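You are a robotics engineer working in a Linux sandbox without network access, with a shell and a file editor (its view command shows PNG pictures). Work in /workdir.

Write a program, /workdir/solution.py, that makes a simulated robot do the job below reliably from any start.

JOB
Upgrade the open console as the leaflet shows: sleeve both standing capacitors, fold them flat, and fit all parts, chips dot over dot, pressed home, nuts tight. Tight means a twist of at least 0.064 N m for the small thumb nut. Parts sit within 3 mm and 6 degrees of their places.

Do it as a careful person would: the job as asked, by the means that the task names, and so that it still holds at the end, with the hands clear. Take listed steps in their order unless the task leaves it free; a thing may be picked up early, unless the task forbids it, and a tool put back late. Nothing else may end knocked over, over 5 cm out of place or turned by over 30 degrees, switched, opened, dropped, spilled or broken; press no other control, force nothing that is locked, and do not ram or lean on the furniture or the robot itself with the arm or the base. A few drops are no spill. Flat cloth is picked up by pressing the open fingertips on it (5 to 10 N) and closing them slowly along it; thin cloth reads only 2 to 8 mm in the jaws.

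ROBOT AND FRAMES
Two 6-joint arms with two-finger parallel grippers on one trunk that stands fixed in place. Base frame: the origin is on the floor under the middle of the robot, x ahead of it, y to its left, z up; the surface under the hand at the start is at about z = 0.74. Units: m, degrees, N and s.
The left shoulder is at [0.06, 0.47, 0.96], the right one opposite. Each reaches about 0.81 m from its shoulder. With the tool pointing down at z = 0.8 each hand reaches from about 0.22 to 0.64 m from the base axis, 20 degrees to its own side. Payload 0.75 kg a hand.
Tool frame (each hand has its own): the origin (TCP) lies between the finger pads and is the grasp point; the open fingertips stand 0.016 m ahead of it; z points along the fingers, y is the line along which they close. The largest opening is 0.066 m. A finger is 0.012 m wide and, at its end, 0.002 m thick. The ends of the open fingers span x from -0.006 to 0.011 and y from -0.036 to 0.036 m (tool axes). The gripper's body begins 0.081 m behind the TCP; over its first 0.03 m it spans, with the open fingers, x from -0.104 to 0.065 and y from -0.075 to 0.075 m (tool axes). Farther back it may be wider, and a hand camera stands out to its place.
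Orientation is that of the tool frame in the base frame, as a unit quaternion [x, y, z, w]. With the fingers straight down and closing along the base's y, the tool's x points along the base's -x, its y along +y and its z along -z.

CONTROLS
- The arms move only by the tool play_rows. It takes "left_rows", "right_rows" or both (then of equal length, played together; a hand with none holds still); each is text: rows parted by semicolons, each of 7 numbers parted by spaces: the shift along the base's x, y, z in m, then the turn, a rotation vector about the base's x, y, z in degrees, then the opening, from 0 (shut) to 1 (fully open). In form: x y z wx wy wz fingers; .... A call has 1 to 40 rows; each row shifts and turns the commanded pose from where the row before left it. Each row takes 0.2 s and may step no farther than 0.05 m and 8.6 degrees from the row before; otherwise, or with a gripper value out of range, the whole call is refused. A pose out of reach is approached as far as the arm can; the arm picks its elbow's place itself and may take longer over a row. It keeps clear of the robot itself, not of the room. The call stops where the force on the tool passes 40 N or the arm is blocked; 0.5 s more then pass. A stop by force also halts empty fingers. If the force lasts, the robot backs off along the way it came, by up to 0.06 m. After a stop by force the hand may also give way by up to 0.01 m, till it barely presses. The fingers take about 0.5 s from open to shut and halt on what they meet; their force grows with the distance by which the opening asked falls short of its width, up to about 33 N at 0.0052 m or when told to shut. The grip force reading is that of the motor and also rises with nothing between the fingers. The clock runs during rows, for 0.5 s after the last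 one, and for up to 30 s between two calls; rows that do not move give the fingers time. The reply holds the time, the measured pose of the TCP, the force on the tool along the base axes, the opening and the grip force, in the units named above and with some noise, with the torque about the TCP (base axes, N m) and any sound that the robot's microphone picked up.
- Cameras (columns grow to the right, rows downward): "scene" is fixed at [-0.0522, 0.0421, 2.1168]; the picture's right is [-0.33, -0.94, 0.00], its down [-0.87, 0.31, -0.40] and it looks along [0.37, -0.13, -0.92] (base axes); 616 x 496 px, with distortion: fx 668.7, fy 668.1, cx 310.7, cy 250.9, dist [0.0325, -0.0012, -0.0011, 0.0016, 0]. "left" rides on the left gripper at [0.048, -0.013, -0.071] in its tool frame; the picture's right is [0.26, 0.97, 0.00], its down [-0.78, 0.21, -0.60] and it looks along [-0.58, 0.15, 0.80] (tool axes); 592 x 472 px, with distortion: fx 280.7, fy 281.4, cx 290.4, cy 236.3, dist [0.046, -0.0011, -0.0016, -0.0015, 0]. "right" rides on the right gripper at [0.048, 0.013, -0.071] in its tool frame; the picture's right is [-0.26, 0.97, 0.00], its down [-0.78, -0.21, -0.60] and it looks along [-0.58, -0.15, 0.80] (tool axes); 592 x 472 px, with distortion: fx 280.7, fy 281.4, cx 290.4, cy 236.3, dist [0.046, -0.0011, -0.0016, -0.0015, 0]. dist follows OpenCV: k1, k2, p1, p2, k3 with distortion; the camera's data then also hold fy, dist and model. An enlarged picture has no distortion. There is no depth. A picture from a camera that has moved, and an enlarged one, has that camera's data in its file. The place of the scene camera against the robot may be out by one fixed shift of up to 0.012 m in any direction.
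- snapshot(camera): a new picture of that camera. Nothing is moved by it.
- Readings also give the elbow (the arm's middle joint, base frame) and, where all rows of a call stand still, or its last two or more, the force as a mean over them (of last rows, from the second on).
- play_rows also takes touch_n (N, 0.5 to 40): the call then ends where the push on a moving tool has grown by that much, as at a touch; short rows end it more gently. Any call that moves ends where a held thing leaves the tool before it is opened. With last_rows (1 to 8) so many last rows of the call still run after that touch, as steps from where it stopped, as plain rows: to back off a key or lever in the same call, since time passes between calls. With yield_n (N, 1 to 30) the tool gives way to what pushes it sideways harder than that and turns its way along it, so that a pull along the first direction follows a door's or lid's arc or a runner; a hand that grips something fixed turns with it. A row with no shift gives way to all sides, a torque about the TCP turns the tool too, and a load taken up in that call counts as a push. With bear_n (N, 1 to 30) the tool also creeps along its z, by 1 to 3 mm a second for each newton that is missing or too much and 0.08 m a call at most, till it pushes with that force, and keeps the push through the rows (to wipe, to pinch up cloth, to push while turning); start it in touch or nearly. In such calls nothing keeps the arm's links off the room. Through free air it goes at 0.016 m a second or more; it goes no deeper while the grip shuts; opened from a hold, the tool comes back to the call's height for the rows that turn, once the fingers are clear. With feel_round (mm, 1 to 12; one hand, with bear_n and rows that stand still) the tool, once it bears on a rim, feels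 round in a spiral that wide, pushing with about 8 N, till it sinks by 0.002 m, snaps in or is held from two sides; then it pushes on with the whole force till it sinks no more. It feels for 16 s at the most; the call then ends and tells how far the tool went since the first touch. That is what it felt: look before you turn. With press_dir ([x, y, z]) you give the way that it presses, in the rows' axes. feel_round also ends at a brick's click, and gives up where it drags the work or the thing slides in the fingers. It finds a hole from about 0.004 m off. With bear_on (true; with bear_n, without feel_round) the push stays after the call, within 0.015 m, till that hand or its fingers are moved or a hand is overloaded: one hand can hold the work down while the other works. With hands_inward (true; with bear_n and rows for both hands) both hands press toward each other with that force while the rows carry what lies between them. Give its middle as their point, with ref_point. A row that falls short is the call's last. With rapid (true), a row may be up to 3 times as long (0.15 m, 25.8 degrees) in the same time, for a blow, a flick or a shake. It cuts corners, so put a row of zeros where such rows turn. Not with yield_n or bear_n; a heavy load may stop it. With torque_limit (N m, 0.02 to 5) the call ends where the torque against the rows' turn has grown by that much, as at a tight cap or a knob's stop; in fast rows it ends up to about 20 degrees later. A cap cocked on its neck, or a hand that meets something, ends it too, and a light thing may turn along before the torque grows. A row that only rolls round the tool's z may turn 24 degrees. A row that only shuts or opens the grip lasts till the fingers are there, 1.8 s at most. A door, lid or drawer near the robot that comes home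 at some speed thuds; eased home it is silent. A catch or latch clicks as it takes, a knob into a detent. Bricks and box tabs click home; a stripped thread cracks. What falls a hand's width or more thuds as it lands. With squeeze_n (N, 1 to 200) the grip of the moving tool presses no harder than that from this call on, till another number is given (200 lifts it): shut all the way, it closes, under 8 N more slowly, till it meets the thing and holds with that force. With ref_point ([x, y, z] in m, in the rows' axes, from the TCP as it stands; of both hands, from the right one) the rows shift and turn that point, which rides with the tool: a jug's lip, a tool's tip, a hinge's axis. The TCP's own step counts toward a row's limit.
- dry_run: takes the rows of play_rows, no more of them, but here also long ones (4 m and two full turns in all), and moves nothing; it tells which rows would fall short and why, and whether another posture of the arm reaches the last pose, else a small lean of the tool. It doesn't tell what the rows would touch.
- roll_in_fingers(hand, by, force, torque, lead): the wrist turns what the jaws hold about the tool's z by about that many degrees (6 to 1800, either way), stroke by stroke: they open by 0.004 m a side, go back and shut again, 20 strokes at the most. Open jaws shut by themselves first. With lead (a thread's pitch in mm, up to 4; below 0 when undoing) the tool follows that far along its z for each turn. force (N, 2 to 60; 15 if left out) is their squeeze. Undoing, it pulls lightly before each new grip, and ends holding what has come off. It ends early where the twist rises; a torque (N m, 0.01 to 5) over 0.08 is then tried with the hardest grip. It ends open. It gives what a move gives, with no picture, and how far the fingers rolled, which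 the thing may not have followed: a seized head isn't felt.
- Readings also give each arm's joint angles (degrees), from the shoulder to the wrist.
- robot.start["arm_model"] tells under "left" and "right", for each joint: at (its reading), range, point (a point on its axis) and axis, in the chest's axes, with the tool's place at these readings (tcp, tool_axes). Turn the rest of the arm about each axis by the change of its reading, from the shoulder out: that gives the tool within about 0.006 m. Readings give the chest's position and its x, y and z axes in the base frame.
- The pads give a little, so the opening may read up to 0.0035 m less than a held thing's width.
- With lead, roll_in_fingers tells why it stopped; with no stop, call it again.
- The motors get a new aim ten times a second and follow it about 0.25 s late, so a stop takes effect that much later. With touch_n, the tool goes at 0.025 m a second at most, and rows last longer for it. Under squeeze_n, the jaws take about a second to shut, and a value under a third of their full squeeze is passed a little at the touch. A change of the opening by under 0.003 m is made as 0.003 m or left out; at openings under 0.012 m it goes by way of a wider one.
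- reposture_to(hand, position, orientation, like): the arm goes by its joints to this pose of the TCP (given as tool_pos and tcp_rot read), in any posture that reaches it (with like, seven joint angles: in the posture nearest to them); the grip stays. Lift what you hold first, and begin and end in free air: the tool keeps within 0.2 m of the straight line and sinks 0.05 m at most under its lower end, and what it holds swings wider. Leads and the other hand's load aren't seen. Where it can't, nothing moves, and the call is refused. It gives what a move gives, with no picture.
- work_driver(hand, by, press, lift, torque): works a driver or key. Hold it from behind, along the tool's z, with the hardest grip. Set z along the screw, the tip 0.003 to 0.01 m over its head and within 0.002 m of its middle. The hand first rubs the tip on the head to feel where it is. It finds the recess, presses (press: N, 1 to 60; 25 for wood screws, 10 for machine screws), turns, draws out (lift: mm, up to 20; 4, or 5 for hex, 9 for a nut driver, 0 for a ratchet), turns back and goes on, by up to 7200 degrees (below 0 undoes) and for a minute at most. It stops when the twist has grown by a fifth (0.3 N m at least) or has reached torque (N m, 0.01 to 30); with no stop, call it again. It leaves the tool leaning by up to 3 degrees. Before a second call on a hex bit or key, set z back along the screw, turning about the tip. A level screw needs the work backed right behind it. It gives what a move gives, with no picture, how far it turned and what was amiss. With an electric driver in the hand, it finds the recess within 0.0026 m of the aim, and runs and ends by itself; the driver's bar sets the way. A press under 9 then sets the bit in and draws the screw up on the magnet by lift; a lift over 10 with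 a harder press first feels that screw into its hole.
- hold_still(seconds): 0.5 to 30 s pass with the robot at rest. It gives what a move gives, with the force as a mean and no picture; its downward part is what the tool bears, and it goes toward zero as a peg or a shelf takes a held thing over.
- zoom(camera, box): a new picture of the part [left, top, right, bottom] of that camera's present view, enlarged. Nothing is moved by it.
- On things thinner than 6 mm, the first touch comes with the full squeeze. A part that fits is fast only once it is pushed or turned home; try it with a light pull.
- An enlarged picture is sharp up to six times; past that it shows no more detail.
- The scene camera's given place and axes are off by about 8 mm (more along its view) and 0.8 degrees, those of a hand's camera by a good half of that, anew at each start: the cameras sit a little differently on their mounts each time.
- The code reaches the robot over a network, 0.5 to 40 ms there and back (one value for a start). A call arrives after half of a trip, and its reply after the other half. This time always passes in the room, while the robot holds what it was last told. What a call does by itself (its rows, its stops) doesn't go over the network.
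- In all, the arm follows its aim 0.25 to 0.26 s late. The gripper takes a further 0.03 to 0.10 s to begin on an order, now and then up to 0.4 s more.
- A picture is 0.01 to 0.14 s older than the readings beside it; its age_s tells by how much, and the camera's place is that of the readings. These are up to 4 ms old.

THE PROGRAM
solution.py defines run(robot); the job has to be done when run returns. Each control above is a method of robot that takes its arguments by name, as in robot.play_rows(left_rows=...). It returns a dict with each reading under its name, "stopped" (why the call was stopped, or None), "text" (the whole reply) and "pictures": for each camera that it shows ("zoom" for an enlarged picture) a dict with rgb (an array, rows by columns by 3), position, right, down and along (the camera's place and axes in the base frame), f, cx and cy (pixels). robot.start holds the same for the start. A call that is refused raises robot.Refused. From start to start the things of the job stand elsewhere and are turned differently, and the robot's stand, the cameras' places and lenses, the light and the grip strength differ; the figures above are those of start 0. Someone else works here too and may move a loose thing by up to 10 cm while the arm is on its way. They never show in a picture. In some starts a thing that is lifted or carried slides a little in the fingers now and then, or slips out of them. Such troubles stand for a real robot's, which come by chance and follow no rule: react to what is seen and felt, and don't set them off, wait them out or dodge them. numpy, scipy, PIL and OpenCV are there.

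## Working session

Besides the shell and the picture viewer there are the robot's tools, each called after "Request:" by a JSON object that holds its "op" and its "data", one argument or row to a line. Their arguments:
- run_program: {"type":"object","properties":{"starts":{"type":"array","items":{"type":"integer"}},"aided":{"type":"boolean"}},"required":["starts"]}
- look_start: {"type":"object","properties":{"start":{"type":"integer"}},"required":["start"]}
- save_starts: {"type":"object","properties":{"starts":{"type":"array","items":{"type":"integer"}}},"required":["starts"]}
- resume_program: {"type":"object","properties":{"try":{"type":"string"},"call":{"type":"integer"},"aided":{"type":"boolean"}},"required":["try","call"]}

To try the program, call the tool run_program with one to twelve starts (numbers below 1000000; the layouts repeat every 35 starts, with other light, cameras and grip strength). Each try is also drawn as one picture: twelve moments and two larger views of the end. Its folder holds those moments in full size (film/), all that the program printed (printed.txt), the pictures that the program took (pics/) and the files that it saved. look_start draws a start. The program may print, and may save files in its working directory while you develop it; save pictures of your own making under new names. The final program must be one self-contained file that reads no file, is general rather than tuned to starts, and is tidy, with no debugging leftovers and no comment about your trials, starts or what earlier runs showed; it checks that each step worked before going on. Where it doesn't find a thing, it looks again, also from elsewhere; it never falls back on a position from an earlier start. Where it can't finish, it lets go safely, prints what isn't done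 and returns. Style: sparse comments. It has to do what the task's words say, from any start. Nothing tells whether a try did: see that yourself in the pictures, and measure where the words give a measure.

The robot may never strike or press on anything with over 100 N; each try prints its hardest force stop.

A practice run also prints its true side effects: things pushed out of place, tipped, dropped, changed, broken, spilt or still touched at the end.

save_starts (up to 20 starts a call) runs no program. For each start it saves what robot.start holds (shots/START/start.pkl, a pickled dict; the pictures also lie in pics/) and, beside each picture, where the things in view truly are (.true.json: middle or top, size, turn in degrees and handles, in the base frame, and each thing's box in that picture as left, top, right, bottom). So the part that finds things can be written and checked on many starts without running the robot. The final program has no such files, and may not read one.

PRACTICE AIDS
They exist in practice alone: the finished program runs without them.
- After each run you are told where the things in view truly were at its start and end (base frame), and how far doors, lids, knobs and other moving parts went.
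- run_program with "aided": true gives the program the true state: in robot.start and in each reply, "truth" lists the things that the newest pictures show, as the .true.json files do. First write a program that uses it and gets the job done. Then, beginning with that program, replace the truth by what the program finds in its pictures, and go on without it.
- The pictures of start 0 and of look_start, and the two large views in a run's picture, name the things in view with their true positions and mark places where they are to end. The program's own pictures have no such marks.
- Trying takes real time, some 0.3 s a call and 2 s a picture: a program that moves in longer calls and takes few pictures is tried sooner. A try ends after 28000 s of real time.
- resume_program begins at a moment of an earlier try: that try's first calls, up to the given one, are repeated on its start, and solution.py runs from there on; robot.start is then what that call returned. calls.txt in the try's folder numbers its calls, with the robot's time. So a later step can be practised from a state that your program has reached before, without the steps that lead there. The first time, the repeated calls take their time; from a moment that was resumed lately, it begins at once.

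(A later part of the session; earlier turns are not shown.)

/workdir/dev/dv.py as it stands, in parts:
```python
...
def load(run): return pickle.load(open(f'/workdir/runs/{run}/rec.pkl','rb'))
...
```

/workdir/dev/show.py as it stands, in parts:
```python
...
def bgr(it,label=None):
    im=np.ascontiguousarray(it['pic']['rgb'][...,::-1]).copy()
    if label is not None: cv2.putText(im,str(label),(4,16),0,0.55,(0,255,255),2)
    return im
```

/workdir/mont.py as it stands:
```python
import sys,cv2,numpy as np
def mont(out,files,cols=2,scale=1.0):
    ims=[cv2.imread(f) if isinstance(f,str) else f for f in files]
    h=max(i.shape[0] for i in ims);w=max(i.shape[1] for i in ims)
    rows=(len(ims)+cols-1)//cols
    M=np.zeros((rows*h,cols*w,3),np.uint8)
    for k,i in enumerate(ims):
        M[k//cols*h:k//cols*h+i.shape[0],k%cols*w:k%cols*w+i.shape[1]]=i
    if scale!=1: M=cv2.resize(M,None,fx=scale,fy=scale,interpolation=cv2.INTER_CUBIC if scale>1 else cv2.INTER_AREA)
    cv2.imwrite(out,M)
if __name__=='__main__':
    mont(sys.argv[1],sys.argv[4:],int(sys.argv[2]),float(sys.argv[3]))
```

```bash
cd /workdir && cat src/a_base.py src/b_shape.py
```

```text
import cv2
import numpy as np
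from scipy.spatial.transform import Rotation

cv2.setNumThreads(1)

# Lengths are in millimetres and angles in radians; only the robot's controls use metres and degrees.
DEG = np.pi / 180
EX, EY, EZ = np.eye(3)


def rot(axis, angle=1.0):
    return cv2.Rodrigues(np.asarray(axis, float) * angle)[0]


def rotvec(R):
    return Rotation.from_matrix(R).as_rotvec()


def pose(R=None, p=(0, 0, 0)):
    M = np.eye(4)
    M[:3, 3] = p
    if R is not None:
        M[:3, :3] = R
    return M


def shift(*p):
    return pose(None, np.ravel(p))


def inv(M):
    return pose(M[:3, :3].T, -M[:3, :3].T @ M[:3, 3])


def apply(M, P):
    return np.asarray(P) @ M[:3, :3].T + M[:3, 3]


def twist(x):
    return pose(rot(x[3:]), x[:3])


def untwist(M):
    return np.r_[M[:3, 3], rotvec(M[:3, :3])]


def norm(v):
    return np.linalg.norm(v, axis=-1)


def unit(v):
    return v / (norm(v)[..., None] + 1e-12)


def angle(a, b):
    return np.arccos(np.clip(np.sum(unit(a) * unit(b), -1), -1, 1))


def swing(a, b):
    """The shortest turn that takes direction a to direction b."""
    return rot(unit(np.cross(a, b)), angle(a, b))


def apart(A, B):
    d = untwist(inv(A) @ B)
    return norm(d[:3]), norm(d[3:])


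def blend(A, B, s):
    turn = rot(rotvec(B[:3, :3] @ A[:3, :3].T), s)
    return pose(turn @ A[:3, :3], A[:3, 3] + s * (B[:3, 3] - A[:3, 3]))
from a_base import *


# ---------------------------------------------------------------- shapes and pictures

class Piece:
    """A box or a cylinder; with no thickness along its axis, a marking on a face.

    tone is +1 where it is brighter than what lies round it, -1 where darker and 0 where either.
    """

    def __init__(self, lo, hi, tone=0, paint=None, axis=2, round_=False, facing=1, weight=1.0, corner=0.0):
        self.lo, self.hi = np.array(lo, float), np.array(hi, float)
        self.tone, self.paint, self.axis, self.round = tone, paint, axis, round_
        self.facing, self.weight, self.corner = facing, weight, corner
        self.flat = self.hi[axis] - self.lo[axis] < 1e-6


def box(x, y, z, *args, **kw):
    spans = [s if np.ndim(s) else (-s / 2, s / 2) for s in (x, y, z)]
    return Piece([s[0] for s in spans], [s[1] for s in spans], *args, **kw)


def span(middle, size):
    return middle - size / 2, middle + size / 2


def rod(a, b, diameter, ends, *args, axis=2, **kw):
    spans = [span(a, diameter), span(b, diameter)]
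    spans.insert(axis, ends if np.ndim(ends) else (ends, ends))
    return box(*spans, *args, axis=axis, round_=True, **kw)


class Shape:
    """Points along the edges of a set of pieces, and which of them an eye sees."""

    def __init__(self, pieces, step=1.5):
        self.pieces, self.step = pieces, step
        rows = []
        for k, p in enumerate(pieces):
            if p.weight:
                rows += [np.r_[row, k] for row in (self._rims(p) if p.round else self._borders(p))]
        rows = np.array(rows)
        self.point, self.along, self.face_a, self.face_b = (rows[:, i:i + 3] for i in (0, 3, 6, 9))
        self.owner = rows[:, 12].astype(int)
        self.tone = np.array([p.tone for p in pieces])
        self.weight = np.array([p.weight for p in pieces])
        self.flat = np.array([p.flat for p in pieces])
        self.size = np.array([np.sort(p.hi - p.lo)[1] for p in pieces])
        self.solids = [p for p in pieces if not p.flat]
        self.lo = np.min([p.lo for p in pieces], 0)
        self.hi = np.max([p.hi for p in pieces], 0)

    def _borders(self, p):
        E = np.eye(3)
        for i in range(3):
            j, k = (i + 1) % 3, (i + 2) % 3
            if j == p.axis:
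                j, k = k, j
            margin = p.corner if i != p.axis else 0
            length = p.hi[i] - p.lo[i] - 2 * margin
            if length < 0.5:
                continue
            n = int(np.clip(length / self.step, 1, 40))
            for sj in (-1, 1):
                for sk in ((p.facing,) if p.flat else (-1, 1)):
                    at = (p.lo + p.hi) / 2 + (sj * E[j] + sk * E[k]) * (p.hi - p.lo) / 2
                    if i == p.axis:
                        at -= (sj * E[j] + sk * E[k]) * p.corner * 0.2
                    for s in (np.arange(n) + 0.5) / n - 0.5:
                        yield np.r_[at + s * length * E[i], E[i], sk * E[k], sj * E[j]]

    def _rims(self, p):
        E = np.eye(3)
        i, j, k = p.axis, (p.axis + 1) % 3, (p.axis + 2) % 3
        radius = (p.hi[j] - p.lo[j]) / 2
        n = 4 * int(np.clip(np.ceil(1.6 * radius / self.step), 1, 10))
        for si in ((p.facing,) if p.flat else (-1, 1)):
            for a in (np.arange(n) + 0.5) * 2 * np.pi / n:
                out = np.cos(a) * E[j] + np.sin(a) * E[k]
                at = (p.lo + p.hi) / 2 + si * E[i] * (p.hi - p.lo) / 2 + radius * out
                yield np.r_[at, np.cross(E[i], out), si * E[i], out]

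    def hides(self, eye, points, margin=0.0):
        """Which of the points lie behind a solid piece, seen from the eye."""
        hidden = np.zeros(len(points), bool)
        ray = eye - points
        ray[np.abs(ray) < 1e-6] = 1e-6
        start = 0.25 / norm(ray)
        for p in self.solids:
            grow = margin - 0.04
            a, b = (p.lo - grow - points) / ray, (p.hi + grow - points) / ray
            near, far = np.minimum(a, b), np.maximum(a, b)
            enter = np.maximum(np.maximum(near[:, 0], near[:, 1]), np.maximum(near[:, 2], start))
            leave = np.minimum(np.minimum(far[:, 0], far[:, 1]), np.minimum(far[:, 2], 1))
            hit = enter < leave
            if p.round and hit.any():
                across = [i for i in range(3) if i != p.axis]
                o, d = (points[hit] - (p.lo + p.hi) / 2)[:, across], ray[hit][:, across]
                t = np.clip(-np.sum(o * d, 1) / np.sum(d * d, 1), enter[hit], leave[hit])
                hit[hit] = norm(o + t[:, None] * d) < (p.hi - p.lo)[across[0]] / 2 + grow
            hidden |= hit
        return hidden

    def edges(self, eye, keep=None):
        """Seen edge points: place, direction, way out of the piece, tone, weight, size and piece."""
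        ray = unit(eye - self.point)
        a, b = np.sum(ray * self.face_a, 1), np.sum(ray * self.face_b, 1)
        flat = self.flat[self.owner]
        seen = np.where(flat, a > 0.2, np.maximum(a, b) > 0.02)
        crease = ~flat & (np.minimum(a, b) > 0.02)
        out = np.where((flat | (a > b))[:, None], self.face_b, self.face_a)
        parts = [(self.point[seen], self.along[seen], out[seen], crease[seen], self.owner[seen])]
        for k, p in enumerate(self.pieces):
            if p.round and not p.flat and p.weight:
                axis, middle = np.eye(3)[p.axis], (p.lo + p.hi) / 2
                length, radius = (p.hi - p.lo) @ axis, (p.hi - p.lo)[p.axis - 1] / 2
                to_eye = (eye - middle) * (1 - axis)
                c = radius / (norm(to_eye) + 1e-9)
                if c < 0.9:
                    n = max(1, int(length / self.step))
                    run = ((np.arange(n) + 0.5) / n - 0.5)[:, None] * length * axis + middle
                    for side in (-1, 1):
                        o = c * unit(to_eye) + side * np.sqrt(1 - c * c) * np.cross(axis, unit(to_eye))
                        parts.append((run + radius * o, np.tile(axis, (n, 1)), np.tile(o, (n, 1)),
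                                      np.zeros(n, bool), np.full(n, k)))
        P, along, out, crease, owner = (np.concatenate(c) for c in zip(*parts))
        use = np.arange(len(P)) if keep is None else np.flatnonzero(keep(P))
        use = use[~self.hides(eye, P[use])]
        crease, owner = crease[use], owner[use]
        return (P[use], along[use], out[use], np.where(crease, 0, self.tone[owner]),
                self.weight[owner] * np.where(crease, 0.35, 1), self.size[owner], owner)


class View:
    """A picture without distortion, with the camera's pose and a mask of what is in the way."""

    def __init__(self, picture, camera):
        self.rgb = np.asarray(picture['rgb'])
        self.f, self.middle = picture['f'], np.array([picture['cx'], picture['cy']])
        self.camera = camera
        self.blocked = np.zeros(self.rgb.shape[:2], np.uint8)
        self._soft = {}

    def soft(self, sigma):
        sigma = 2 ** (round(2 * np.log2(max(sigma, 0.7))) / 2)
        if sigma not in self._soft:
            self._soft[sigma] = cv2.GaussianBlur(self.rgb.astype(np.float32), (0, 0), sigma)
        return self._soft[sigma]

    def pixel(self, c):
        return c[..., :2] / np.maximum(c[..., 2:], 1.0) * self.f + self.middle

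    def project(self, P):
        return self.pixel(apply(inv(self.camera), P))

    def rays(self, u):
        flat = (np.asarray(u, float) - self.middle) / self.f
        return np.concatenate([flat, np.ones_like(flat[..., :1])], -1) @ self.camera[:3, :3].T

    def on_level(self, u, z):
        d, eye = self.rays(u), self.camera[:3, 3]
        return eye + d * (z - eye[2]) / np.minimum(d[..., 2:], -0.05)

    def free(self, u, border=3):
        h, w = self.blocked.shape
        x, y = u[..., 0], u[..., 1]
        inside = (x > border) & (x < w - 1 - border) & (y > border) & (y < h - 1 - border)
        return inside & (self.blocked[np.clip(y, 0, h - 1).astype(int), np.clip(x, 0, w - 1).astype(int)] == 0)


def sample(image, u):
    u = u.astype(np.float32)
    return cv2.remap(image, u[..., 0], u[..., 1], cv2.INTER_LINEAR, borderMode=cv2.BORDER_REPLICATE)


def project_edges(view, local, P, along, out):
    """Pixels of edge points and their outward normals in the picture; local is the shape's pose in the camera."""
    c = apply(local, P)
    u = view.pixel(c)
    t = unit(view.pixel(c + 0.1 * along @ local[:3, :3].T) - u)
    n = np.c_[t[:, 1], -t[:, 0]]
    n *= np.where(np.sum((view.pixel(c + 0.1 * out @ local[:3, :3].T) - u) * n, 1) < 0, -1, 1)[:, None]
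    return c, u, n


def find_steps(view, u, n, tone, stride, reach=6):
    """Offsets along n, in pixels, and strengths of the three clearest steps in colour near each point."""
    d = np.arange(-reach - 2, reach + 3) * stride
    line = u[:, None] + d[None, :, None] * n[:, None]
    aside = 1.3 * stride * np.c_[n[:, 1], -n[:, 0]][:, None]
    image = view.soft(0.7 * stride)
    v = (sample(image, line) + sample(image, line + aside) + sample(image, line - aside)) / 3
    g = v[:, :-2] - v[:, 2:]
    size = np.sqrt(np.mean(g * g, 2))
    mean = (v[:, :-2] + v[:, 2:]) / 2
    contrast = np.sqrt(np.mean((g / (0.7 * mean + 0.3 * mean.mean(2, keepdims=True) + 14)) ** 2, 2))[:, 1:-1]
    contrast *= np.where(g[:, 1:-1].sum(2) * tone[:, None] < 0, 0.2, 1)
    a, b, c = size[:, :-2], size[:, 1:-1], size[:, 2:]
    strength = np.where((b >= a) & (b > c), contrast ** 2 / (contrast ** 2 + 0.09 ** 2), 0)
    offset = d[2:-2] + stride * 0.5 * (a - c) / np.minimum(a - 2 * b + c, -1e-6)
    rank = np.argsort(-strength * (1 + contrast), 1)[:, :3]
    return np.take_along_axis(offset, rank, 1), np.take_along_axis(strength, rank, 1)


class Fit:
    def __init__(self, M, score=0.0, seen=0.0, info=None):
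        self.pose, self.score, self.seen = M, score, seen
        self.info = np.zeros((6, 6)) if info is None else info


def stiffness(mm, degrees):
    """Information matrix of a pose that is known to so many mm and degrees."""
    return np.diag(1 / np.r_[np.broadcast_to(mm, 3), np.broadcast_to(degrees, 3) * DEG] ** 2)


def fit_edges(shape, view, M, reach, prior=None, anchor=None, finest=1.0, screens=()):
    """Moves the pose M until the shape's edges lie on the picture's, searching within reach pixels at first.

    prior (in the shape's axes) holds the pose near anchor. screens are (shape, pose) that may hide it.
    """
    anchor = M if anchor is None else anchor
    prior = stiffness(30, 30) if prior is None else prior
    to_camera = inv(view.camera)
    strides = [max(reach / 6, finest)]
    while strides[-1] > finest:
        strides.append(max(strides[-1] / 1.8, finest))
    result = Fit(M)
    for stride in [strides[0]] + strides + [finest]:
        local = to_camera @ M
        P, along, out, tone, weight, size, owner = shape.edges(
            inv(local)[:3, 3], lambda P: view.free(view.pixel(apply(local, P))))
        c, u, n = project_edges(view, local, P, along, out)
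        use = size * view.f / c[:, 2] > (2.5 * stride if stride > finest else 1.0)
        for other, place in screens:
            use &= ~other.hides(apply(inv(place), view.camera[:3, 3]), apply(inv(place) @ M, P), 0.5)
        if use.sum() < 8:
            return Fit(M)
        P, tone, weight, c, u, n, owner = (v[use] for v in (P, tone, weight, c, u, n, owner))
        offset, strength = find_steps(view, u, n, tone, stride)
        pull = np.c_[n, -np.sum(n * c[:, :2], 1) / c[:, 2]] * view.f / c[:, 2:] @ local[:3, :3]
        J = np.c_[pull, np.cross(P, pull)]
        off_anchor, x = untwist(inv(anchor) @ M), np.zeros(6)
        for sigma in np.array([3.5, 2.5, 1.7, 1.2, 0.9]) * stride:
            w = strength * np.exp(-0.5 * ((offset - (J @ x)[:, None]) / sigma) ** 2)
            total = w.sum(1) + 1e-9
            trust = weight * total / (total + 0.15) / (3 * stride) ** 2
            info = J.T * trust @ J
            x = np.linalg.solve(info + prior, J.T @ (trust * np.sum(w * offset, 1) / total) - prior @ off_anchor)
        M = M @ twist(x)
        support = np.max(strength * np.exp(-0.5 * ((offset - (J @ x)[:, None]) / (1.2 * stride)) ** 2), 1)
        result = Fit(M, weight @ support / weight.sum(), weight.sum(), info)
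        result.points = P, u, n, support, weight, owner, np.sum(w * offset, 1) / total, trust, J
    return result
```

```bash
cd /workdir && cat src/c_models.py src/d_arm.py dev/k0.py dev/dv.py dev/show.py; cat solution.py
```

```text
from b_shape import *


# ---------------------------------------------------------------- the console
# Console frame: origin under its middle, x along it towards the A/V socket, y towards the cartridge slot.

PCB, SOCKET_TOP = 20.0, 24.4
CAPACITORS, CAP_PIVOT, CAP_TOP = ((-84, 2), (-52, 2)), 28.0, 52.0
STUDS, STUD_TOP = ((-20, -4), (70, -4)), 38.8


def socket(x, y, pins, length, foot, top):
    rings = [rod(x + (i - (pins - 1) / 2) * 2.54, y + s * 7.62, 1.9, top, 1, 'gold', weight=0.6)
             for i in range(pins) for s in (-1, 1)]
    return [box(span(x, length), span(y, 20), (foot, top - 0.1), -1, 'black', corner=0.5),
            box(span(x, length - 8), span(y, 8), (top, top), 1, 'green'),
            rod(x - length / 2 + 2, y, 2.7, top, 1, 'white')] + rings


def outline(xs, ys, width=0.9):
    return ([box(span(x, width), ys, (PCB, PCB), 1, weight=0.5) for x in xs]
            + [box(xs, span(y, width), (PCB, PCB), 1, weight=0.5) for y in ys])


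def console_pieces():
    pieces = [box(261, 171.5, (2, 17.5), -1, corner=8, weight=0.3),
              box(249, 158.5, (PCB, PCB), 1, corner=4, weight=0.4)]
    for x, y, pins, length in ((-84, -56, 12, 33), (-30, -56, 12, 33), (28, -56, 14, 38), (25, -4, 20, 53)):
        pieces += socket(x, y, pins, length, PCB, SOCKET_TOP)
    pieces += [box(span(88, 52.7), span(-57.3, 14), (22.6, 24.3), -1, weight=0.5),
               box(span(104, 14), span(40, 48), (PCB, 27.1), 1, corner=0.5),
               box(span(104, 5.4), span(40, 36.4), (27.1, 27.1), -1),
               box(span(24, 55.6), span(56, 8.7), (PCB, 34.8), -1, corner=0.5),
               box(span(-102, 26.6), span(42, 50.6), (PCB, 41.7), 0, corner=1, weight=0.6),
               box(span(-102, 25.4), span(42, 49.5), (41.8, 41.8), -1, corner=1, weight=0.6),
               box(span(-52, 14.2), span(58, 8.2), (22.6, 22.6), 1),
               box(span(-52, 9.9), span(58, 4.2), (22.8, 32.7), -1),
               box(span(-52, 10), span(59.6, 1), (32.7, 38.5), 0, weight=0.3),
               rod(76, 64, 9.7, (PCB, 33.2), -1), rod(-110, -8, 6.5, (PCB, 41.2)),
               box(span(-111, 11), span(-28.7, 3.8), (PCB, 32.5), corner=2, weight=0.3)]
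    pieces += [rod(x, y, 3.5, (PCB, STUD_TOP), weight=0.4) for x, y in STUDS]
    pieces += [rod(x, y, 4.5, (22.3, 26.7), -1) for x, y in ((-76.1, 68.2), (-28.1, 70.2), (69.9, 36.2))]
    pieces += [box(span(24 + (i - 7.5) * 3, 1.55), span(56 + s * 1.8, 2), (34.9, 34.9), 1, weight=0.6)
               for i in range(16) for s in (-1, 1)]
    pieces += [box(span(x, 6), span(-72.1, 2.3), (21.8, 21.8), 1, corner=0.8) for x in (-106, -57, -2, 54)]
    pieces += [box(span(x, w), span(y, h), (21.9, 21.9), 1, weight=0.6) for x, y, w, h in (
        (-52.3, 25.9, 37, 5.8), (28.3, 29.9, 42.8, 5.8), (104.1, -11.3, 5.9, 23.6),
        (-84, -17.3, 5.8, 23.6), (-52, -17.3, 5.8, 23.6))]
    pieces += outline((-29.8, 80), (-25.25, 17)) + outline((-90.4, -77.6), (-35.3, 5))
    pieces += outline((-58.2, -45.6), (-35.3, 5))
    pieces += [box(span(x, w), 150, (PCB, PCB), 1, weight=0.5) for x, w in ((-122.6, 2.9), (123, 3.6))]
    pieces += [box(238, span(y, 2.9), (PCB, PCB), 1, weight=0.5) for y in (-77.6, 77.6)]
    return pieces
from c_models import *


# ---------------------------------------------------------------- kinematics
# Joint vector: heading, shoulder, elbow, forearm roll, wrist pitch, hand roll.

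def spin(axis, a):
    R = np.zeros(np.shape(a) + (3, 3))
    j, k = (axis + 1) % 3, (axis + 2) % 3
    R[..., axis, axis] = 1
    R[..., j, j] = R[..., k, k] = np.cos(a)
    R[..., k, j], R[..., j, k] = np.sin(a), -np.sin(a)
    return R


class Chain:
    """The arm as its motors read it."""

    def __init__(self, start, side):
        model = start['arm_model'][side]
        at = np.array(model['point']) * 1000
        self.shoulder = at[1] + np.array(start['chest position']) * 1000
        self.upper, self.fore = norm(at[3] - at[1]), norm(at[5] - at[3])
        self.hand = norm(np.array(model['tcp']) * 1000 - at[5])
        self.sign = np.sign(model['axis'][0][2])
        outward = rot(EZ, self.sign * model['at'][0] * DEG) @ EX
        self.lean = np.arctan2((at[3] - at[1]) @ outward, (at[3] - at[1])[2]) - model['at'][1] * DEG

    def frames(self, q):
        """Tool pose, and each joint's axis and a point on it."""
        heading = spin(2, q[0])
        elbow = self.shoulder + heading @ spin(1, q[1] + self.lean)[:, 2] * self.upper
        fore = heading @ spin(1, q[1] + q[2])
        wrist = elbow + fore[:, 2] * self.fore
        rolled = fore @ spin(2, q[3])
        R = rolled @ spin(1, q[4]) @ spin(2, q[5])
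        axes = np.array([EZ, heading[:, 1], heading[:, 1], fore[:, 2], rolled[:, 1], R[:, 2]])
        points = np.array([self.shoulder, self.shoulder, elbow, wrist, wrist, wrist])
        return pose(R, wrist + R[:, 2] * self.hand), axes, points

    def tool(self, q):
        return self.frames(q)[0]

    def jacobian(self, q):
        M, axes, points = self.frames(q)
        return np.r_[np.cross(axes, M[:3, 3] - points).T, axes.T]

    def joints(self, M):
        """Joint angles for one tool pose or many; NaN where it is too far."""
        w = M[..., :3, 3] - self.hand * M[..., :3, 2] - self.shoulder
        r, d = norm(w[..., :2]), norm(w)
        c = (self.upper ** 2 + d * d - self.fore ** 2) / (2 * self.upper * d)
        a = np.arctan2(r, w[..., 2]) - np.arccos(np.where(np.abs(c) < 1, c, np.nan))
        b = np.arctan2(r - self.upper * np.sin(a), w[..., 2] - self.upper * np.cos(a))
        heading = np.arctan2(w[..., 1], w[..., 0])
        W = np.swapaxes(spin(2, heading) @ spin(1, b), -1, -2) @ M[..., :3, :3]
        return np.stack([heading, a - self.lean, b - a + self.lean, np.arctan2(W[..., 1, 2], W[..., 0, 2]),
                         np.arccos(np.clip(W[..., 2, 2], -1, 1)), np.arctan2(W[..., 2, 1], -W[..., 2, 0])], -1)

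    def read(self, reply, side):
        """Joint angles that agree best with all the readings of a reply."""
        angles = np.array(reply[side + '_joint angles'])[[0, 1, 3, 4, 5, 6]] * DEG
        q = angles * [self.sign, 1, 1, self.sign, 1, self.sign]
        M, axes, points = self.frames(q)
        R = Rotation.from_quat(reply[side + '_tcp_rot']).as_matrix()
        elbow = np.cross(axes, points[2] - points).T * (np.arange(6) < 2)
        J = np.r_[self.jacobian(q), elbow, np.eye(6)]
        miss = np.r_[np.array(reply[side + '_tool_pos']) * 1000 - M[:3, 3], rotvec(R @ M[:3, :3].T),
                     np.array(reply[side + '_elbow']) * 1000 - points[2], np.zeros(6)]
        w = 1 / np.repeat([0.08, 0.06 * DEG, 0.1, 0.05 * DEG], [3, 3, 3, 6])
        return q + np.linalg.lstsq(J * w[:, None], miss * w, rcond=None)[0]
import numpy as np, pickle, json
from scipy.spatial.transform import Rotation as Ro
def Rx(a): c,s=np.cos(a),np.sin(a); return np.array([[1,0,0],[0,c,-s],[0,s,c]])
def Ry(a): c,s=np.cos(a),np.sin(a); return np.array([[c,0,s],[0,1,0],[-s,0,c]])
def Rz(a): c,s=np.cos(a),np.sin(a); return np.array([[c,-s,0],[s,c,0],[0,0,1]])
def T(R=np.eye(3),p=(0,0,0)):
    M=np.eye(4);M[:3,:3]=R;M[:3,3]=p;return M
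L1,L2,L3,OFF=0.30585,0.3,0.1997,np.radians(11.227)
SH={'left':np.array([0.06,0.47,0.96]),'right':np.array([0.06,-0.47,0.96])}
SG={'left':-1,'right':1}
def fk(h,q):
    # q: heading, shoulder, elbow, roll, pitch, roll (own signs)
    R=Rz(q[0]);p=SH[h]+R@Ry(q[1]+OFF)@[0,0,L1]
    R=R@Ry(q[1]+q[2]);p=p+R[:,2]*L2
    R=R@Rz(q[3])@Ry(q[4])@Rz(q[5])
    return T(R,p+R[:,2]*L3)
def ik(h,M,near=None):
    w=M[:3,3]-L3*M[:3,2]-SH[h]
    r=np.hypot(w[0],w[1]);d=np.linalg.norm(w)
    if d>L1+L2-1e-4: return None
    a=np.arctan2(r,w[2])-np.arccos((L1*L1+d*d-L2*L2)/(2*L1*d))
    b=np.arctan2(r-L1*np.sin(a),w[2]-L1*np.cos(a))
    q0=np.arctan2(w[1],w[0])
    W=(Rz(q0)@Ry(b)).T@M[:3,:3]
    q3=np.arctan2(W[1,2],W[0,2]);q4=np.arccos(np.clip(W[2,2],-1,1));q5=np.arctan2(W[2,1],-W[2,0])
    return np.array([q0,a-OFF,b-a+OFF,q3,q4,q5])
def rd(r,h): return T(Ro.from_quat(r[h+'_tcp_rot']).as_matrix(),r[h+'_tool_pos'])
def rdq(r,h):
    j=np.radians(r[h+'_joint angles']);s=SG[h]
    return np.array([s*j[0],j[1],j[3],s*j[4],j[5],s*j[6]])
class Arm:
    def __init__(s,robot,h):
        s.robot,s.h=robot,h;s.r=robot.start;s.cmd=rd(s.r,h);s.g=1;s.log=[]
    def rows(s,Ms,g=None,**kw):
        if g is not None: s.g=g
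        for i in range(0,len(Ms),40):
            out=[]
            for M in Ms[i:i+40]:
                out.append(' '.join(f'{x:.6f}' for x in [*(M[:3,3]-s.cmd[:3,3]),*Ro.from_matrix(M[:3,:3]@s.cmd[:3,:3].T).as_rotvec(degrees=True),s.g]));s.cmd=M
            s.r=s.robot.play_rows(**{s.h+'_rows':';'.join(out)},**kw)
            if s.r['stopped']: print('STOP',s.r['stopped']);break
        return s.r
    def go(s,M,g=None,still=0,v=0.045,**kw):
        d=M[:3,3]-s.cmd[:3,3];w=Ro.from_matrix(M[:3,:3]@s.cmd[:3,:3].T).as_rotvec()
        n=int(max(np.linalg.norm(d)/v,np.degrees(np.linalg.norm(w))/8.4))+1
        Ms=[T(Ro.from_rotvec(w*k/n).as_matrix()@s.cmd[:3,:3],s.cmd[:3,3]+d*k/n) for k in range(1,n+1)]
        return s.rows(Ms+[M]*still,g,**kw)
    def goq(s,M,g=None,still=0):
        a=ik(s.h,s.cmd);b=ik(s.h,M)
        n=1
        while True:
            Ms=[s.cmd]+[fk(s.h,a+(b-a)*k/n) for k in range(1,n+1)]
            if all(np.linalg.norm(A[:3,3]-B[:3,3])<0.048 and Ro.from_matrix(A[:3,:3]@B[:3,:3].T).magnitude()<0.147 for A,B in zip(Ms,Ms[1:])): break
            n+=1
        return s.rows(Ms[1:]+[M]*still,g)
def camT(p): return T(np.array([p['right'],p['down'],p['along']]).T,p['position'])
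def ok(h,M):
    q=ik(h,M)
    return q is not None and q[1]<np.radians(66) and q[2]>np.radians(30) and np.radians(12)<q[4]<np.radians(120) and abs(q[5])<np.radians(168) and abs(q[3])<np.radians(120)
import cv2,time
HAND=np.array([[x,y,z] for x in(-.104,.065) for y in(-.075,.075) for z in(-.081,-.13)]+[[0,y,.016] for y in(-.036,.036)])
def proj(p,X):
    c=(np.atleast_2d(X)-p['position'])@np.array([p['right'],p['down'],p['along']]).T
    return c[:,:2]/c[:,2:]*p['f']+[p['cx'],p['cy']]
class Rec:
    def __init__(s,robot): s.robot=robot;s.items=[]
    def shot(s,cam,tag,r,box=None):
        z=s.robot.zoom(camera=cam,box=[int(round(b)) for b in box]) if box is not None else s.robot.snapshot(camera=cam)
        p=list(z['pictures'].values())[0]
        s.items.append(dict(cam=cam,tag=tag,n=s.robot._n if isinstance(s.robot._n,int) else None,pic={k:v for k,v in p.items()},r={k:v for k,v in r.items() if k not in('text','pictures','truth')},truth=z.get('truth')))
        return p
    def save(s): pickle.dump(s.items,open('rec.pkl','wb'))
def boxat(u,zoom,W=592,H=472):
    w,h=W/zoom,H/zoom
    l=np.clip(u[0]-w/2,0,W-w);t=np.clip(u[1]-h/2,0,H-h)
    return [l,t,l+w,t+h]
def views(h,TC,X,dist,rng,n=3000,pix=(296,125),zmin=0.805,el=(40,88),az=None):
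    out=[]
    ray=np.array([(pix[0]-290)/281,(pix[1]-236)/281,1]);ray/=np.linalg.norm(ray)
    for i in range(n):
        e=np.radians(rng.uniform(*el));a=rng.uniform(-np.pi,np.pi)
        d=-np.array([np.cos(e)*np.cos(a),np.cos(e)*np.sin(a),np.sin(e)])
        R=Ro.from_rotvec(d*rng.uniform(-np.pi,np.pi)).as_matrix()@Ro.align_vectors([d],[ray])[0].as_matrix()
        M=T(R,X-d*dist)@np.linalg.inv(TC)
        P=HAND@M[:3,:3].T+M[:3,3]
        if P[:,2].min()<zmin or (P[:,0]-0.4*(P[:,2]-0.74)).max()>0.62 or M[2,2]>-0.6 or not ok(h,M): continue
        if abs(ik(h,M)[3])>1.0 or abs(ik(h,M)[5])>2.4: continue
        out.append((M,d))
    return out
def spread(vs,k):
    sel=[min(vs,key=lambda v:v[1][2])]
    while len(sel)<k: sel.append(max(vs,key=lambda v:min(np.linalg.norm(v[1]-u[1]) for u in sel)))
    return [v[0] for v in sel]
def up(M,dz): N=M.copy();N[2,3]+=dz;return N
import sys; sys.path[:0]=['/workdir/src','/workdir/dev','/workdir']
from b_shape import *
import pickle
from mont import mont
def load(run): return pickle.load(open(f'/workdir/runs/{run}/rec.pkl','rb'))
def camera_of(p):
    u,_,v=np.linalg.svd(np.array([p['right'],p['down'],p['along']]).T)
    return pose(u@v,np.array(p['position'])*1000)
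def truthB(tr):
    t=[t for t in tr if t['name']=='open console'][0]
    return pose(rot(EZ,t['yaw']*DEG),[t['centre'][0]*1000,t['centre'][1]*1000,745])
def draw(view,shape,M,label=None,im=None,col=(0,255,255),scale=1):
    if im is None:
        im=np.ascontiguousarray(view.rgb[...,::-1]).copy()
        if scale!=1: im=cv2.resize(im,None,fx=scale,fy=scale,interpolation=cv2.INTER_CUBIC)
    L=inv(view.camera)@M
    P=shape.edges(inv(L)[:3,3])[0]
    for u in view.pixel(apply(L,P)):
        if np.abs(u).max()<3000: cv2.circle(im,tuple((((u+.5)*scale-.5)*16).astype(int)),12,col,-1,cv2.LINE_AA,4)
    if label is not None: cv2.putText(im,str(label),(4,16),0,0.55,(0,255,255),2)
    return im
import sys,pickle,cv2,numpy as np
sys.path.insert(0,'/workdir')
from mont import mont
def load(run): return pickle.load(open(f'/workdir/runs/{run}/rec.pkl','rb'))
def bgr(it,label=None):
    im=np.ascontiguousarray(it['pic']['rgb'][...,::-1]).copy()
    if label is not None: cv2.putText(im,str(label),(4,16),0,0.55,(0,255,255),2)
    return im
import sys; sys.path[:0]=['/workdir/dev','/workdir/src']
from k0 import *
def run(robot):
    t0=time.time(); print('begin',time.strftime('%X'))
    A={h:Arm(robot,h) for h in SH}; rec=Rec(robot); rng=np.random.default_rng(int(t0*1000)%100000)
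    TC={h:np.linalg.inv(rd(robot.start,h))@camT(robot.start['pictures'][h]) for h in SH}
    for h in SH:
        u,s,v=np.linalg.svd(TC[h][:3,:3]);TC[h][:3,:3]=u@v
    park={h:T(Ry(np.pi),[0.30,-SG[h]*0.47,1.0]) for h in SH}
    for h in SH: A[h].goq(park[h])
    truth=robot.snapshot(camera='scene')['truth']
    things=[t for t in truth if 'yaw' in t]
    B=np.array([t for t in things if t['name']=='open console'][0]['centre'])
    dyn=[]
    def aim(h,r,X,zoom):
        C=rd(r,h)@TC[h]
        return boxat(proj(dict(zip(('right','down','along'),C[:3,:3].T),position=C[:3,3],f=281,cx=290,cy=236),X)[0],zoom)
    def nearest(h,vs):
        q=ik(h,A[h].cmd)
        return min(vs,key=lambda v:np.abs((ik(h,v[0])-q)*[2,1,1,1,1,.3]).sum()+2*(1+v[1][2]))[0]
    for h in SH:
        a=A[h]
        for k in range(10):
            X=B+[rng.uniform(-.05,.05),-SG[h]*rng.uniform(-.02,.09),0]
            vs=views(h,TC[h],X,rng.uniform(.14,.26),rng,n=400,zmin=0.835,el=(40,88))
            if not vs: continue
            M=vs[0][0]
            a.goq(up(a.cmd,0.02));a.goq(up(M,0.02)) if ik(h,up(M,0.02)) is not None else None
            r=a.goq(M,still=3)
            rec.shot(h,'cal',r,[0,0,592,472])
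            if k%3==0:
                q0=ik(h,a.cmd);q=q0.copy()
                for j in range(7):
                    q=q0+np.radians(rng.normal(0,1,6)*[.6,1,1,2,1.2,1.5])*(1 if j%2==0 else .7)
                    before=(ik(h,a.cmd),a.r)
                    r=a.rows([fk(h,q)]*(1+j%2))
                    dyn.append((h,before[0],{k:v for k,v in before[1].items() if k not in('text','pictures','truth')},q,{k:v for k,v in r.items() if k not in('text','pictures','truth')},1+j%2))
                rec.shot(h,'cal2',r,[0,0,592,472])
        a.goq(up(a.cmd,0.03))
        for y in ((-0.06,-0.27,-0.46) if h=='right' else (0.12,0.3)):
            for x in ((0.33,0.46,0.6)):
                X=np.array([x,y,0.745])
                vs=views(h,TC[h],X,0.3,rng,n=500,zmin=0.86,el=(60,88),pix=(296,95))
                if not vs: print('noview',X);continue
                r=a.goq(nearest(h,vs),still=2)
                rec.shot(h,'survey',r,[130,0,462,200])
        for t in sorted(things,key=lambda t:abs(t['centre'][1])):
            X=np.array(t['centre'])
            if t['name']=='open console' or (X[1]>-0.05)!=(h=='left'): continue
            big=max(t['size'])
            vs=views(h,TC[h],X,0.14,rng,n=600,zmin=0.805,el=(35,88),pix=(296,140))
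            if len(vs)<2: continue
            for k,M in enumerate([nearest(h,vs),vs[0][0]]):
                a.goq(up(a.cmd,0.035))
                if ik(h,up(M,0.035)) is not None: a.goq(up(M,0.035))
                r=a.goq(M,still=2)
                rec.shot(h,t['name'],r,aim(h,r,X,2 if big>0.07 else 2.6 if big>0.04 else 3.3))
                rec.items[-1]['thing']=t
        a.goq(up(a.cmd,0.05));a.goq(T(Ry(np.pi)@Ry(0.35),[0.42,-SG[h]*0.52,0.88]))
        for g in (1,0.6,0.3):
            r=a.rows([a.cmd]*3,g); rec.shot(h,'fingers',r,[0,0,592,472]);rec.shot(h,'fingersz',r,[148,100,444,336])
        a.rows([a.cmd]*3,1)
        a.goq(park[h])
        rec.shot('scene','hand',a.r,boxat(proj(robot.start['pictures']['scene'],park[h][:3,3]+[0,0,.07])[0],3,616,496))
    rec.items[0]['start']={k:v for k,v in robot.start.items() if k not in('pictures',)}
    rec.items[0]['startcams']={h:{k:v for k,v in robot.start['pictures'][h].items() if k!='rgb'} for h in SH}
    rec.items[0]['things']=things
    rec.save();pickle.dump(dyn,open('dyn.pkl','wb'))
    print('end',time.strftime('%X'),time.time()-t0,time.process_time())
```

```bash
cd /workdir && for s in 0 4 6 19; do echo == $s; cat runs/005_start$s/printed.txt | head -20; grep -n -i -B1 -A1 "stop" runs/005_start$s/calls.txt | cut -c1-260 | head -12; done; head -5 runs/005_start0/calls.txt | cut -c1-300
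```

```text
== 0
begin 13:57:12
STOP stopped in row 8 (left hand): the force on the tool passed its limit at 40 N (the readings are from after the stop); the commanded pose is now the measured one
end 14:04:34 441.95272159576416 20.977036705
== 4
begin 13:55:58
STOP stopped in row 12 (left hand): the force on the tool passed its limit at 53 N (the readings are from after the stop); the commanded pose is now the measured one
end 14:02:49 411.13469409942627 20.279440694
== 6
begin 13:57:16
STOP stopped in row 7 (left hand): the force on the tool passed its limit at 46 N (the readings are from after the stop); the commanded pose is now the measured one
STOP stopped in row 3 (left hand): the force on the tool passed its limit at 40 N (the readings are from after the stop); the commanded pose is now the measured one
end 14:04:20 423.99999809265137 21.039651946
== 19
begin 13:56:35
STOP stopped in row 7 (left hand): the force on the tool passed its limit at 40 N (the readings are from after the stop); the commanded pose is now the measured one
end 14:03:33 417.9943654537201 19.835250108
1 3.0 s play_rows
2 4.1 s play_rows
3 4.2 s snapshot
4 5.2 s play_rows
5 10.0 s play_rows
```

View /workdir/runs/005_start0/film.png

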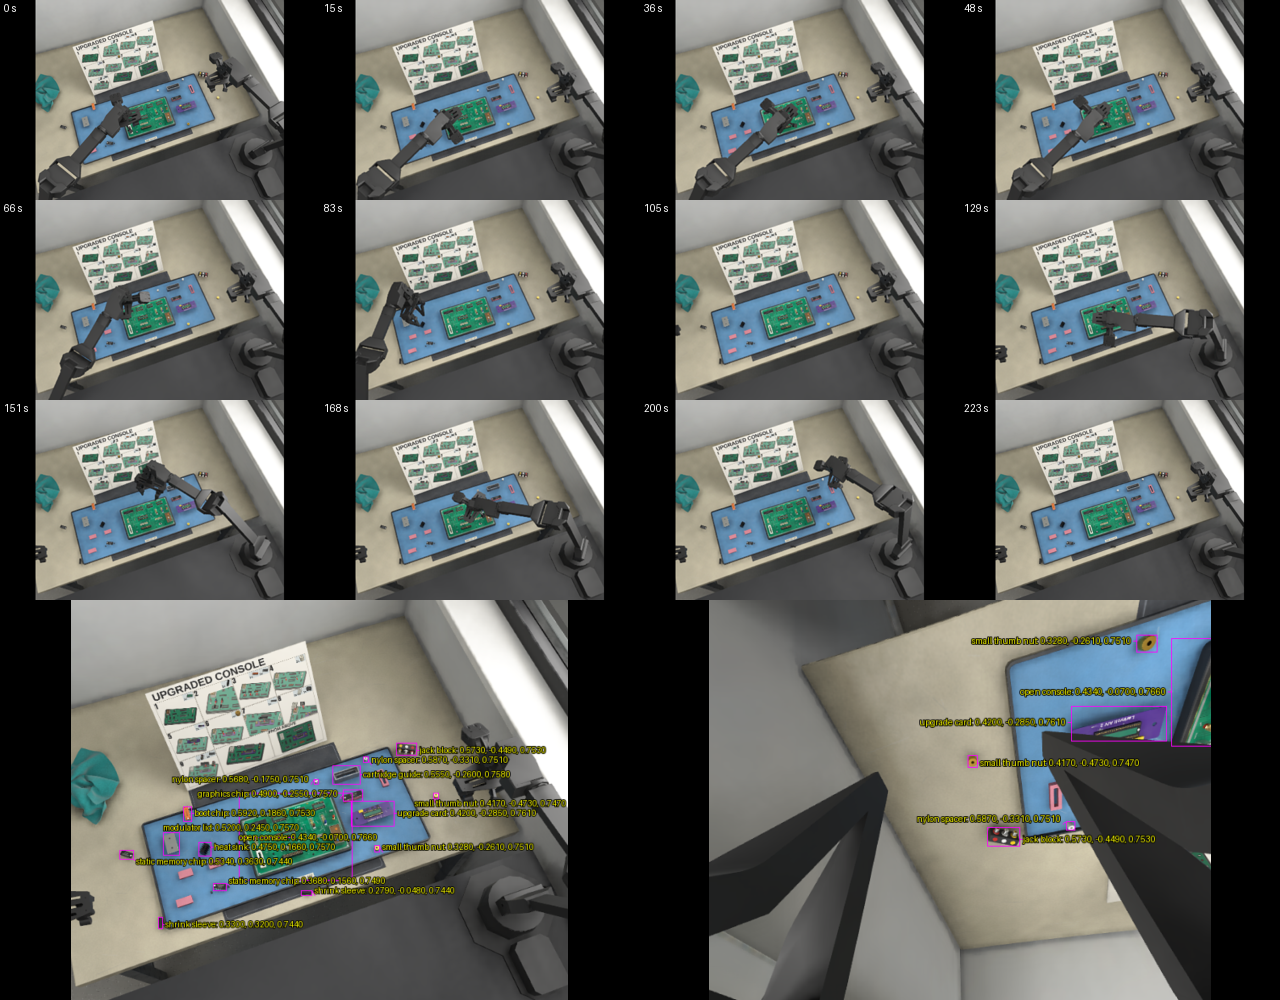

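```bash
cd /workdir && cat > dev/t4.py <<'E'
from dv import *
for s in (0,4,6,19):
    R=load(f'005_start{s}')
    print('==',s)
    for i,it in enumerate(R):
        r=it['r']
        if r.get('stopped'):
            print(i,it['tag'],r['t'],r['left_tool_pos'],r['left_force'],r['left_joint angles'],r['stopped'][:60])
            p=R[i-1]['r'];print('   prev',R[i-1]['tag'],p['t'],p['left_tool_pos'],p['left_joint angles'])
    print([ (round(it['r']['t']),it['tag'][:5]) for it in R if it['cam']=='left'])
E
python3 dev/t4.py; for s in 0 4 6 19; do awk '{print $2,$4}' runs/005_start$s/calls.txt | head -150 | tr '\n' ' ' | sed 's/play_rows/p/g;s/zoom/Z/g' | cut -c1-1200; echo; done
```

```text
== 0
[(11, 'cal'), (17, 'cal2'), (26, 'cal'), (30, 'cal'), (35, 'cal'), (40, 'cal2'), (45, 'cal'), (49, 'cal'), (55, 'cal2'), (61, 'cal'), (65, 'cal'), (73, 'cal'), (79, 'cal2'), (83, 'surve'), (85, 'surve'), (87, 'surve'), (91, 'surve'), (93, 'surve'), (96, 'surve'), (102, 'finge'), (102, 'finge'), (104, 'finge'), (104, 'finge'), (105, 'finge'), (105, 'finge')]
== 4
[(10, 'cal'), (16, 'cal2'), (19, 'cal'), (27, 'cal'), (31, 'cal'), (36, 'cal2'), (42, 'cal'), (48, 'cal2'), (51, 'cal'), (60, 'cal'), (66, 'cal2'), (69, 'surve'), (71, 'surve'), (74, 'surve'), (77, 'surve'), (79, 'surve'), (81, 'surve'), (86, 'modul'), (90, 'modul'), (96, 'finge'), (96, 'finge'), (97, 'finge'), (97, 'finge'), (98, 'finge'), (98, 'finge')]
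== 6
25 hand 105.6 [0.5055, 0.4309, 0.9312] [-12.3, 1.2, -1.4] [5.9, 27.2, 0.0, 76.6, -1.9, 86.1, -15.4] stopped in row 3 (left hand): the force on the tool passed i
   prev fingersz 103.1 [0.521, 0.4415, 0.9128] [4.4, 32.7, 0.0, 71.2, -2.0, 88.2, -16.2]
[(13, 'cal'), (19, 'cal2'), (28, 'cal'), (33, 'cal'), (38, 'cal'), (44, 'cal2'), (47, 'cal'), (51, 'cal'), (57, 'cal'), (63, 'cal2'), (69, 'cal'), (73, 'cal'), (79, 'cal2'), (82, 'surve'), (84, 'surve'), (86, 'surve'), (90, 'surve'), (92, 'surve'), (94, 'surve'), (100, 'finge'), (100, 'finge'), (102, 'finge'), (102, 'finge'), (103, 'finge'), (103, 'finge')]
== 19
[(10, 'cal'), (16, 'cal2'), (22, 'cal'), (29, 'cal'), (33, 'cal'), (37, 'cal'), (41, 'cal'), (47, 'cal2'), (54, 'cal'), (60, 'cal'), (66, 'cal'), (72, 'cal2'), (75, 'surve'), (77, 'surve'), (80, 'surve'), (83, 'surve'), (86, 'surve'), (88, 'surve'), (94, 'finge'), (94, 'finge'), (95, 'finge'), (95, 'finge'), (97, 'finge'), (97, 'finge')]
3.0 p 4.1 p 4.2 snapshot 5.2 p 10.0 p 11.3 p 11.3 Z 12.0 p 13.0 p 13.7 p 14.7 p 15.4 p 16.4 p 17.1 p 17.1 Z 18.1 p 24.7 p 26.0 p 26.0 Z 27.1 p 28.6 p 29.9 p 29.9 Z 30.9 p 33.4 p 34.8 p 34.8 Z 35.5 p 36.4 p 37.1 p 38.1 p 38.8 p 39.7 p 40.4 p 40.4 Z 41.7 p 43.5 p 44.9 p 44.9 Z 45.9 p 47.7 p 49.0 p 49.0 Z 49.8 p 50.7 p 51.4 p 52.5 p 53.2 p 54.1 p 54.9 p 54.9 Z 55.8 p 60.0 p 61.3 p 61.3 Z 62.3 p 63.4 p 64.7 p 64.7 Z 65.7 p 71.9 p 73.2 p 73.3 Z 74.0 p 74.9 p 75.7 p 76.6 p 77.3 p 78.2 p 79.0 p 79.1 Z 79.8 p 82.7 p 82.8 Z 84.8 p 84.8 Z 87.0 p 87.0 Z 90.9 p 90.9 Z 92.9 p 93.0 Z 95.9 p 95.9 Z 98.7 p 101.1 p 102.3 p 102.3 Z 102.3 Z 103.6 p 103.7 Z 103.7 Z 105.0 p 105.0 Z 105.1 Z 107.0 p 108.6 p 108.6 Z 109.7 p 113.0 p 114.3 p 114.3 Z 115.1 p 116.0 p 116.9 p 117.8 p 118.6 p 119.5 p 120.2 p 120.2 Z 121.3 p 128.5 p 129.8 p 129.8 Z 131.0 p 132.1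 p 133.5 p 133.5 Z 134.2 p 135.2 p 136.0 p 136.9 p 137.6 p 138.5 p 139.2 p 139.3 Z 140.6 p 141.9 p 143.2 p 143.2 Z 144.5 p 151.0 p 152.3 p 152.3 Z 153.1 p 154.1 p 154.8 p 155.7 p 156.4 p 157.3 p 158.1 p 158.1 Z 159.2 p 160.3 p 161.7 p 161.7 Z 162.8 p 165.5 p 166.8 p 166.8 Z 

3.0 p 4.5 p 4.5 snapshot 5.5 p 8.6 p 9.9 p 10.0 Z 10.7 p 11.6 p 12.3 p 13.2 p 13.9 p 14.8 p 15.6 p 15.6 Z 16.5 p 17.6 p 19.0 p 19.0 Z 19.9 p 25.3 p 26.6 p 26.7 Z 27.6 p 29.6 p 30.9 p 30.9 Z 31.6 p 32.5 p 33.3 p 34.2 p 34.9 p 35.8 p 36.5 p 36.5 Z 37.9 p 40.6 p 42.0 p 42.0 Z 42.7 p 43.6 p 44.3 p 45.2 p 46.0 p 46.9 p 47.6 p 47.6 Z 48.6 p 49.9 p 51.2 p 51.2 Z 52.3 p 59.1 p 60.5 p 60.5 Z 61.2 p 62.1 p 62.8 p 63.8 p 64.5 p 65.5 p 66.2 p 66.2 Z 66.9 p 69.4 p 69.4 Z 71.3 p 71.3 Z 73.9 p 73.9 Z 76.6 p 76.6 Z 78.6 p 78.6 Z 80.6 p 80.6 Z 82.7 p 85.0 p 86.2 p 86.2 Z 86.9 p 88.8 p 89.9 p 89.9 Z 91.8 p 94.5 p 95.7 p 95.7 Z 95.7 Z 97.0 p 97.0 Z 97.1 Z 98.4 p 98.4 Z 98.5 Z 99.8 p 101.3 p 101.3 Z 102.3 p 105.0 p 106.3 p 106.3 Z 107.2 p 108.1 p 108.8 p 109.7 p 110.4 p 111.3 p 112.0 p 112.0 Z 113.1 p 116.4 p 117.7 p 117.7 Z 119.0 p 120.4 p 121.7 p 121.7 Z 122.4 p 123.3 p 124.0 p 125.0 p 125.7 p 126.7 p 127.4 p 127.4 Z 128.5 p 130.2 p 131.5 p 131.5 Z 132.5 p 137.3 p 138.6 p 138.6 Z 139.6 p 141.5 p 142.8 p 142.8 Z 143.7 p 144.6 p 145.3 p 146.2 p 146.9 p 147.9 p 148.7 p 148.7 Z 149.7 p 151.3 p 152.6 p 152.6 Z 

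3.4 p 4.8 p 4.8 snapshot 5.8 p 11.6 p 12.9 p 13.0 Z 13.7 p 14.7 p 15.5 p 16.4 p 17.4 p 18.3 p 19.0 p 19.1 Z 20.1 p 27.1 p 28.4 p 28.5 Z 29.4 p 31.4 p 32.7 p 32.8 Z 33.7 p 36.5 p 37.8 p 37.8 Z 38.7 p 39.6 p 40.4 p 41.3 p 42.1 p 43.2 p 43.9 p 43.9 Z 44.9 p 45.8 p 47.2 p 47.2 Z 48.2 p 50.1 p 51.4 p 51.5 Z 52.4 p 55.2 p 56.6 p 56.6 Z 57.4 p 58.3 p 59.0 p 60.0 p 60.7 p 61.6 p 62.6 p 62.6 Z 63.6 p 67.5 p 68.9 p 68.9 Z 70.1 p 71.6 p 73.0 p 73.0 Z 73.8 p 74.7 p 75.5 p 76.5 p 77.2 p 78.1 p 78.9 p 78.9 Z 79.7 p 82.4 p 82.4 Z 84.4 p 84.5 Z 86.4 p 86.4 Z 89.7 p 89.7 Z 91.7 p 91.7 Z 93.9 p 94.0 Z 96.9 p 99.0 p 100.2 p 100.2 Z 100.3 Z 101.6 p 101.6 Z 101.7 Z 103.1 p 103.1 Z 103.1 Z 104.5 p 105.6 p 105.6 Z 106.7 p 109.6 p 111.0 p 111.0 Z 111.8 p 112.7 p 113.4 p 114.3 p 115.1 p 116.0 p 116.8 p 116.8 Z 117.9 p 120.0 p 121.4 p 121.4 Z 122.5 p 125.4 p 126.8 p 126.8 Z 128.1 p 131.4 p 132.8 p 132.8 Z 133.6 p 134.5 p 135.2 p 136.2 p 136.9 p 137.8 p 138.7 p 138.7 Z 139.9 p 145.5 p 146.8 p 146.9 Z 148.1 p 154.6 p 155.9 p 155.9 Z 156.7 p 157.6 p 158.4 p 159.3 p 160.0 p 161.0 p 161.7 p 161.7 Z 163.1 p 170.8 p 172.1 p 172.1 Z 

2.8 p 4.1 p 4.1 snapshot 5.1 p 8.8 p 10.1 p 10.1 Z 10.8 p 11.7 p 12.7 p 13.6 p 14.3 p 15.2 p 15.9 p 15.9 Z 16.9 p 20.6 p 21.9 p 21.9 Z 22.8 p 27.4 p 28.7 p 28.7 Z 29.8 p 31.5 p 32.8 p 32.8 Z 33.9 p 35.8 p 37.1 p 37.1 Z 38.1 p 39.6 p 41.0 p 41.0 Z 41.7 p 42.6 p 43.3 p 44.3 p 45.0 p 45.9 p 46.6 p 46.6 Z 47.6 p 52.4 p 53.8 p 53.8 Z 54.7 p 58.3 p 59.6 p 59.6 Z 60.6 p 64.7 p 66.0 p 66.0 Z 66.8 p 67.7 p 68.4 p 69.3 p 70.3 p 71.2 p 71.9 p 71.9 Z 72.7 p 75.2 p 75.3 Z 77.2 p 77.2 Z 79.7 p 79.7 Z 83.4 p 83.4 Z 85.6 p 85.6 Z 87.5 p 87.5 Z 90.7 p 92.8 p 94.0 p 94.0 Z 94.0 Z 95.3 p 95.4 Z 95.4 Z 96.7 p 96.7 Z 96.8 Z 98.3 p 99.8 p 99.8 Z 100.9 p 103.6 p 104.9 p 104.9 Z 105.7 p 106.6 p 107.3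 p 108.2 p 109.0 p 110.0 p 110.7 p 110.7 Z 111.7 p 113.7 p 115.0 p 115.0 Z 116.0 p 118.2 p 119.5 p 119.5 Z 120.5 p 123.6 p 125.0 p 125.0 Z 125.7 p 126.6 p 127.3 p 128.3 p 129.0 p 129.9 p 130.6 p 130.6 Z 131.6 p 132.6 p 133.9 p 133.9 Z 134.9 p 141.9 p 143.2 p 143.2 Z 144.2 p 146.9 p 148.3 p 148.3 Z 149.1 p 150.1 p 150.9 p 151.8 p 152.5 p 153.4 p 154.3 p 154.3 Z 155.5 p 158.7 p 160.0 p 160.0 Z 161.1 p 164.7 p 166.0 p 166.0 Z 
```

```bash
cd /workdir && cat > dev/t4.py <<'E'
from dv import *
from show import bgr
ims=[]
for s in (0,4,6,19):
    R=load(f'005_start{s}')
    for i,it in enumerate(R):
        r=it['r']
        if it['cam']=='left' and it['tag']=='fingers':
            print(s,r['t'],r['left_tool_pos'],r['left_force'],r['left_joint angles'],R[i-1]['r']['left_tool_pos'])
            ims.append(bgr(it,s));break
    ims.append(cv2.resize(cv2.imread(f'runs/005_start{s}/pics/000_scene.png'),(592,476)))
mont('tmp/a.png',ims,4,0.7)
E
python3 dev/t4.py
```

```text
0 102.3 [0.4372, 0.485, 0.8886] [-7.2, -0.4, -0.9] [-2.0, 23.6, 0.0, 92.9, -0.6, 82.8, -9.8] [0.5642, 0.2805, 0.9511]
4 95.7 [0.4778, 0.4343, 0.8769] [-11.4, -0.7, -0.8] [5.2, 29.4, 0.0, 84.8, -0.7, 81.5, -31.5] [0.5166, 0.1884, 0.8285]
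6 100.2 [0.5223, 0.4409, 0.9109] [-8.8, 0.6, -3.8] [4.4, 32.7, 0.0, 71.6, -1.8, 87.2, -17.5] [0.5785, 0.2782, 0.974]
19 94.0 [0.4505, 0.4761, 0.8976] [-9.2, -0.9, -0.5] [-1.2, 23.5, 0.0, 90.6, 0.5, 82.6, -3.1] [0.5782, 0.3112, 0.9709]
```

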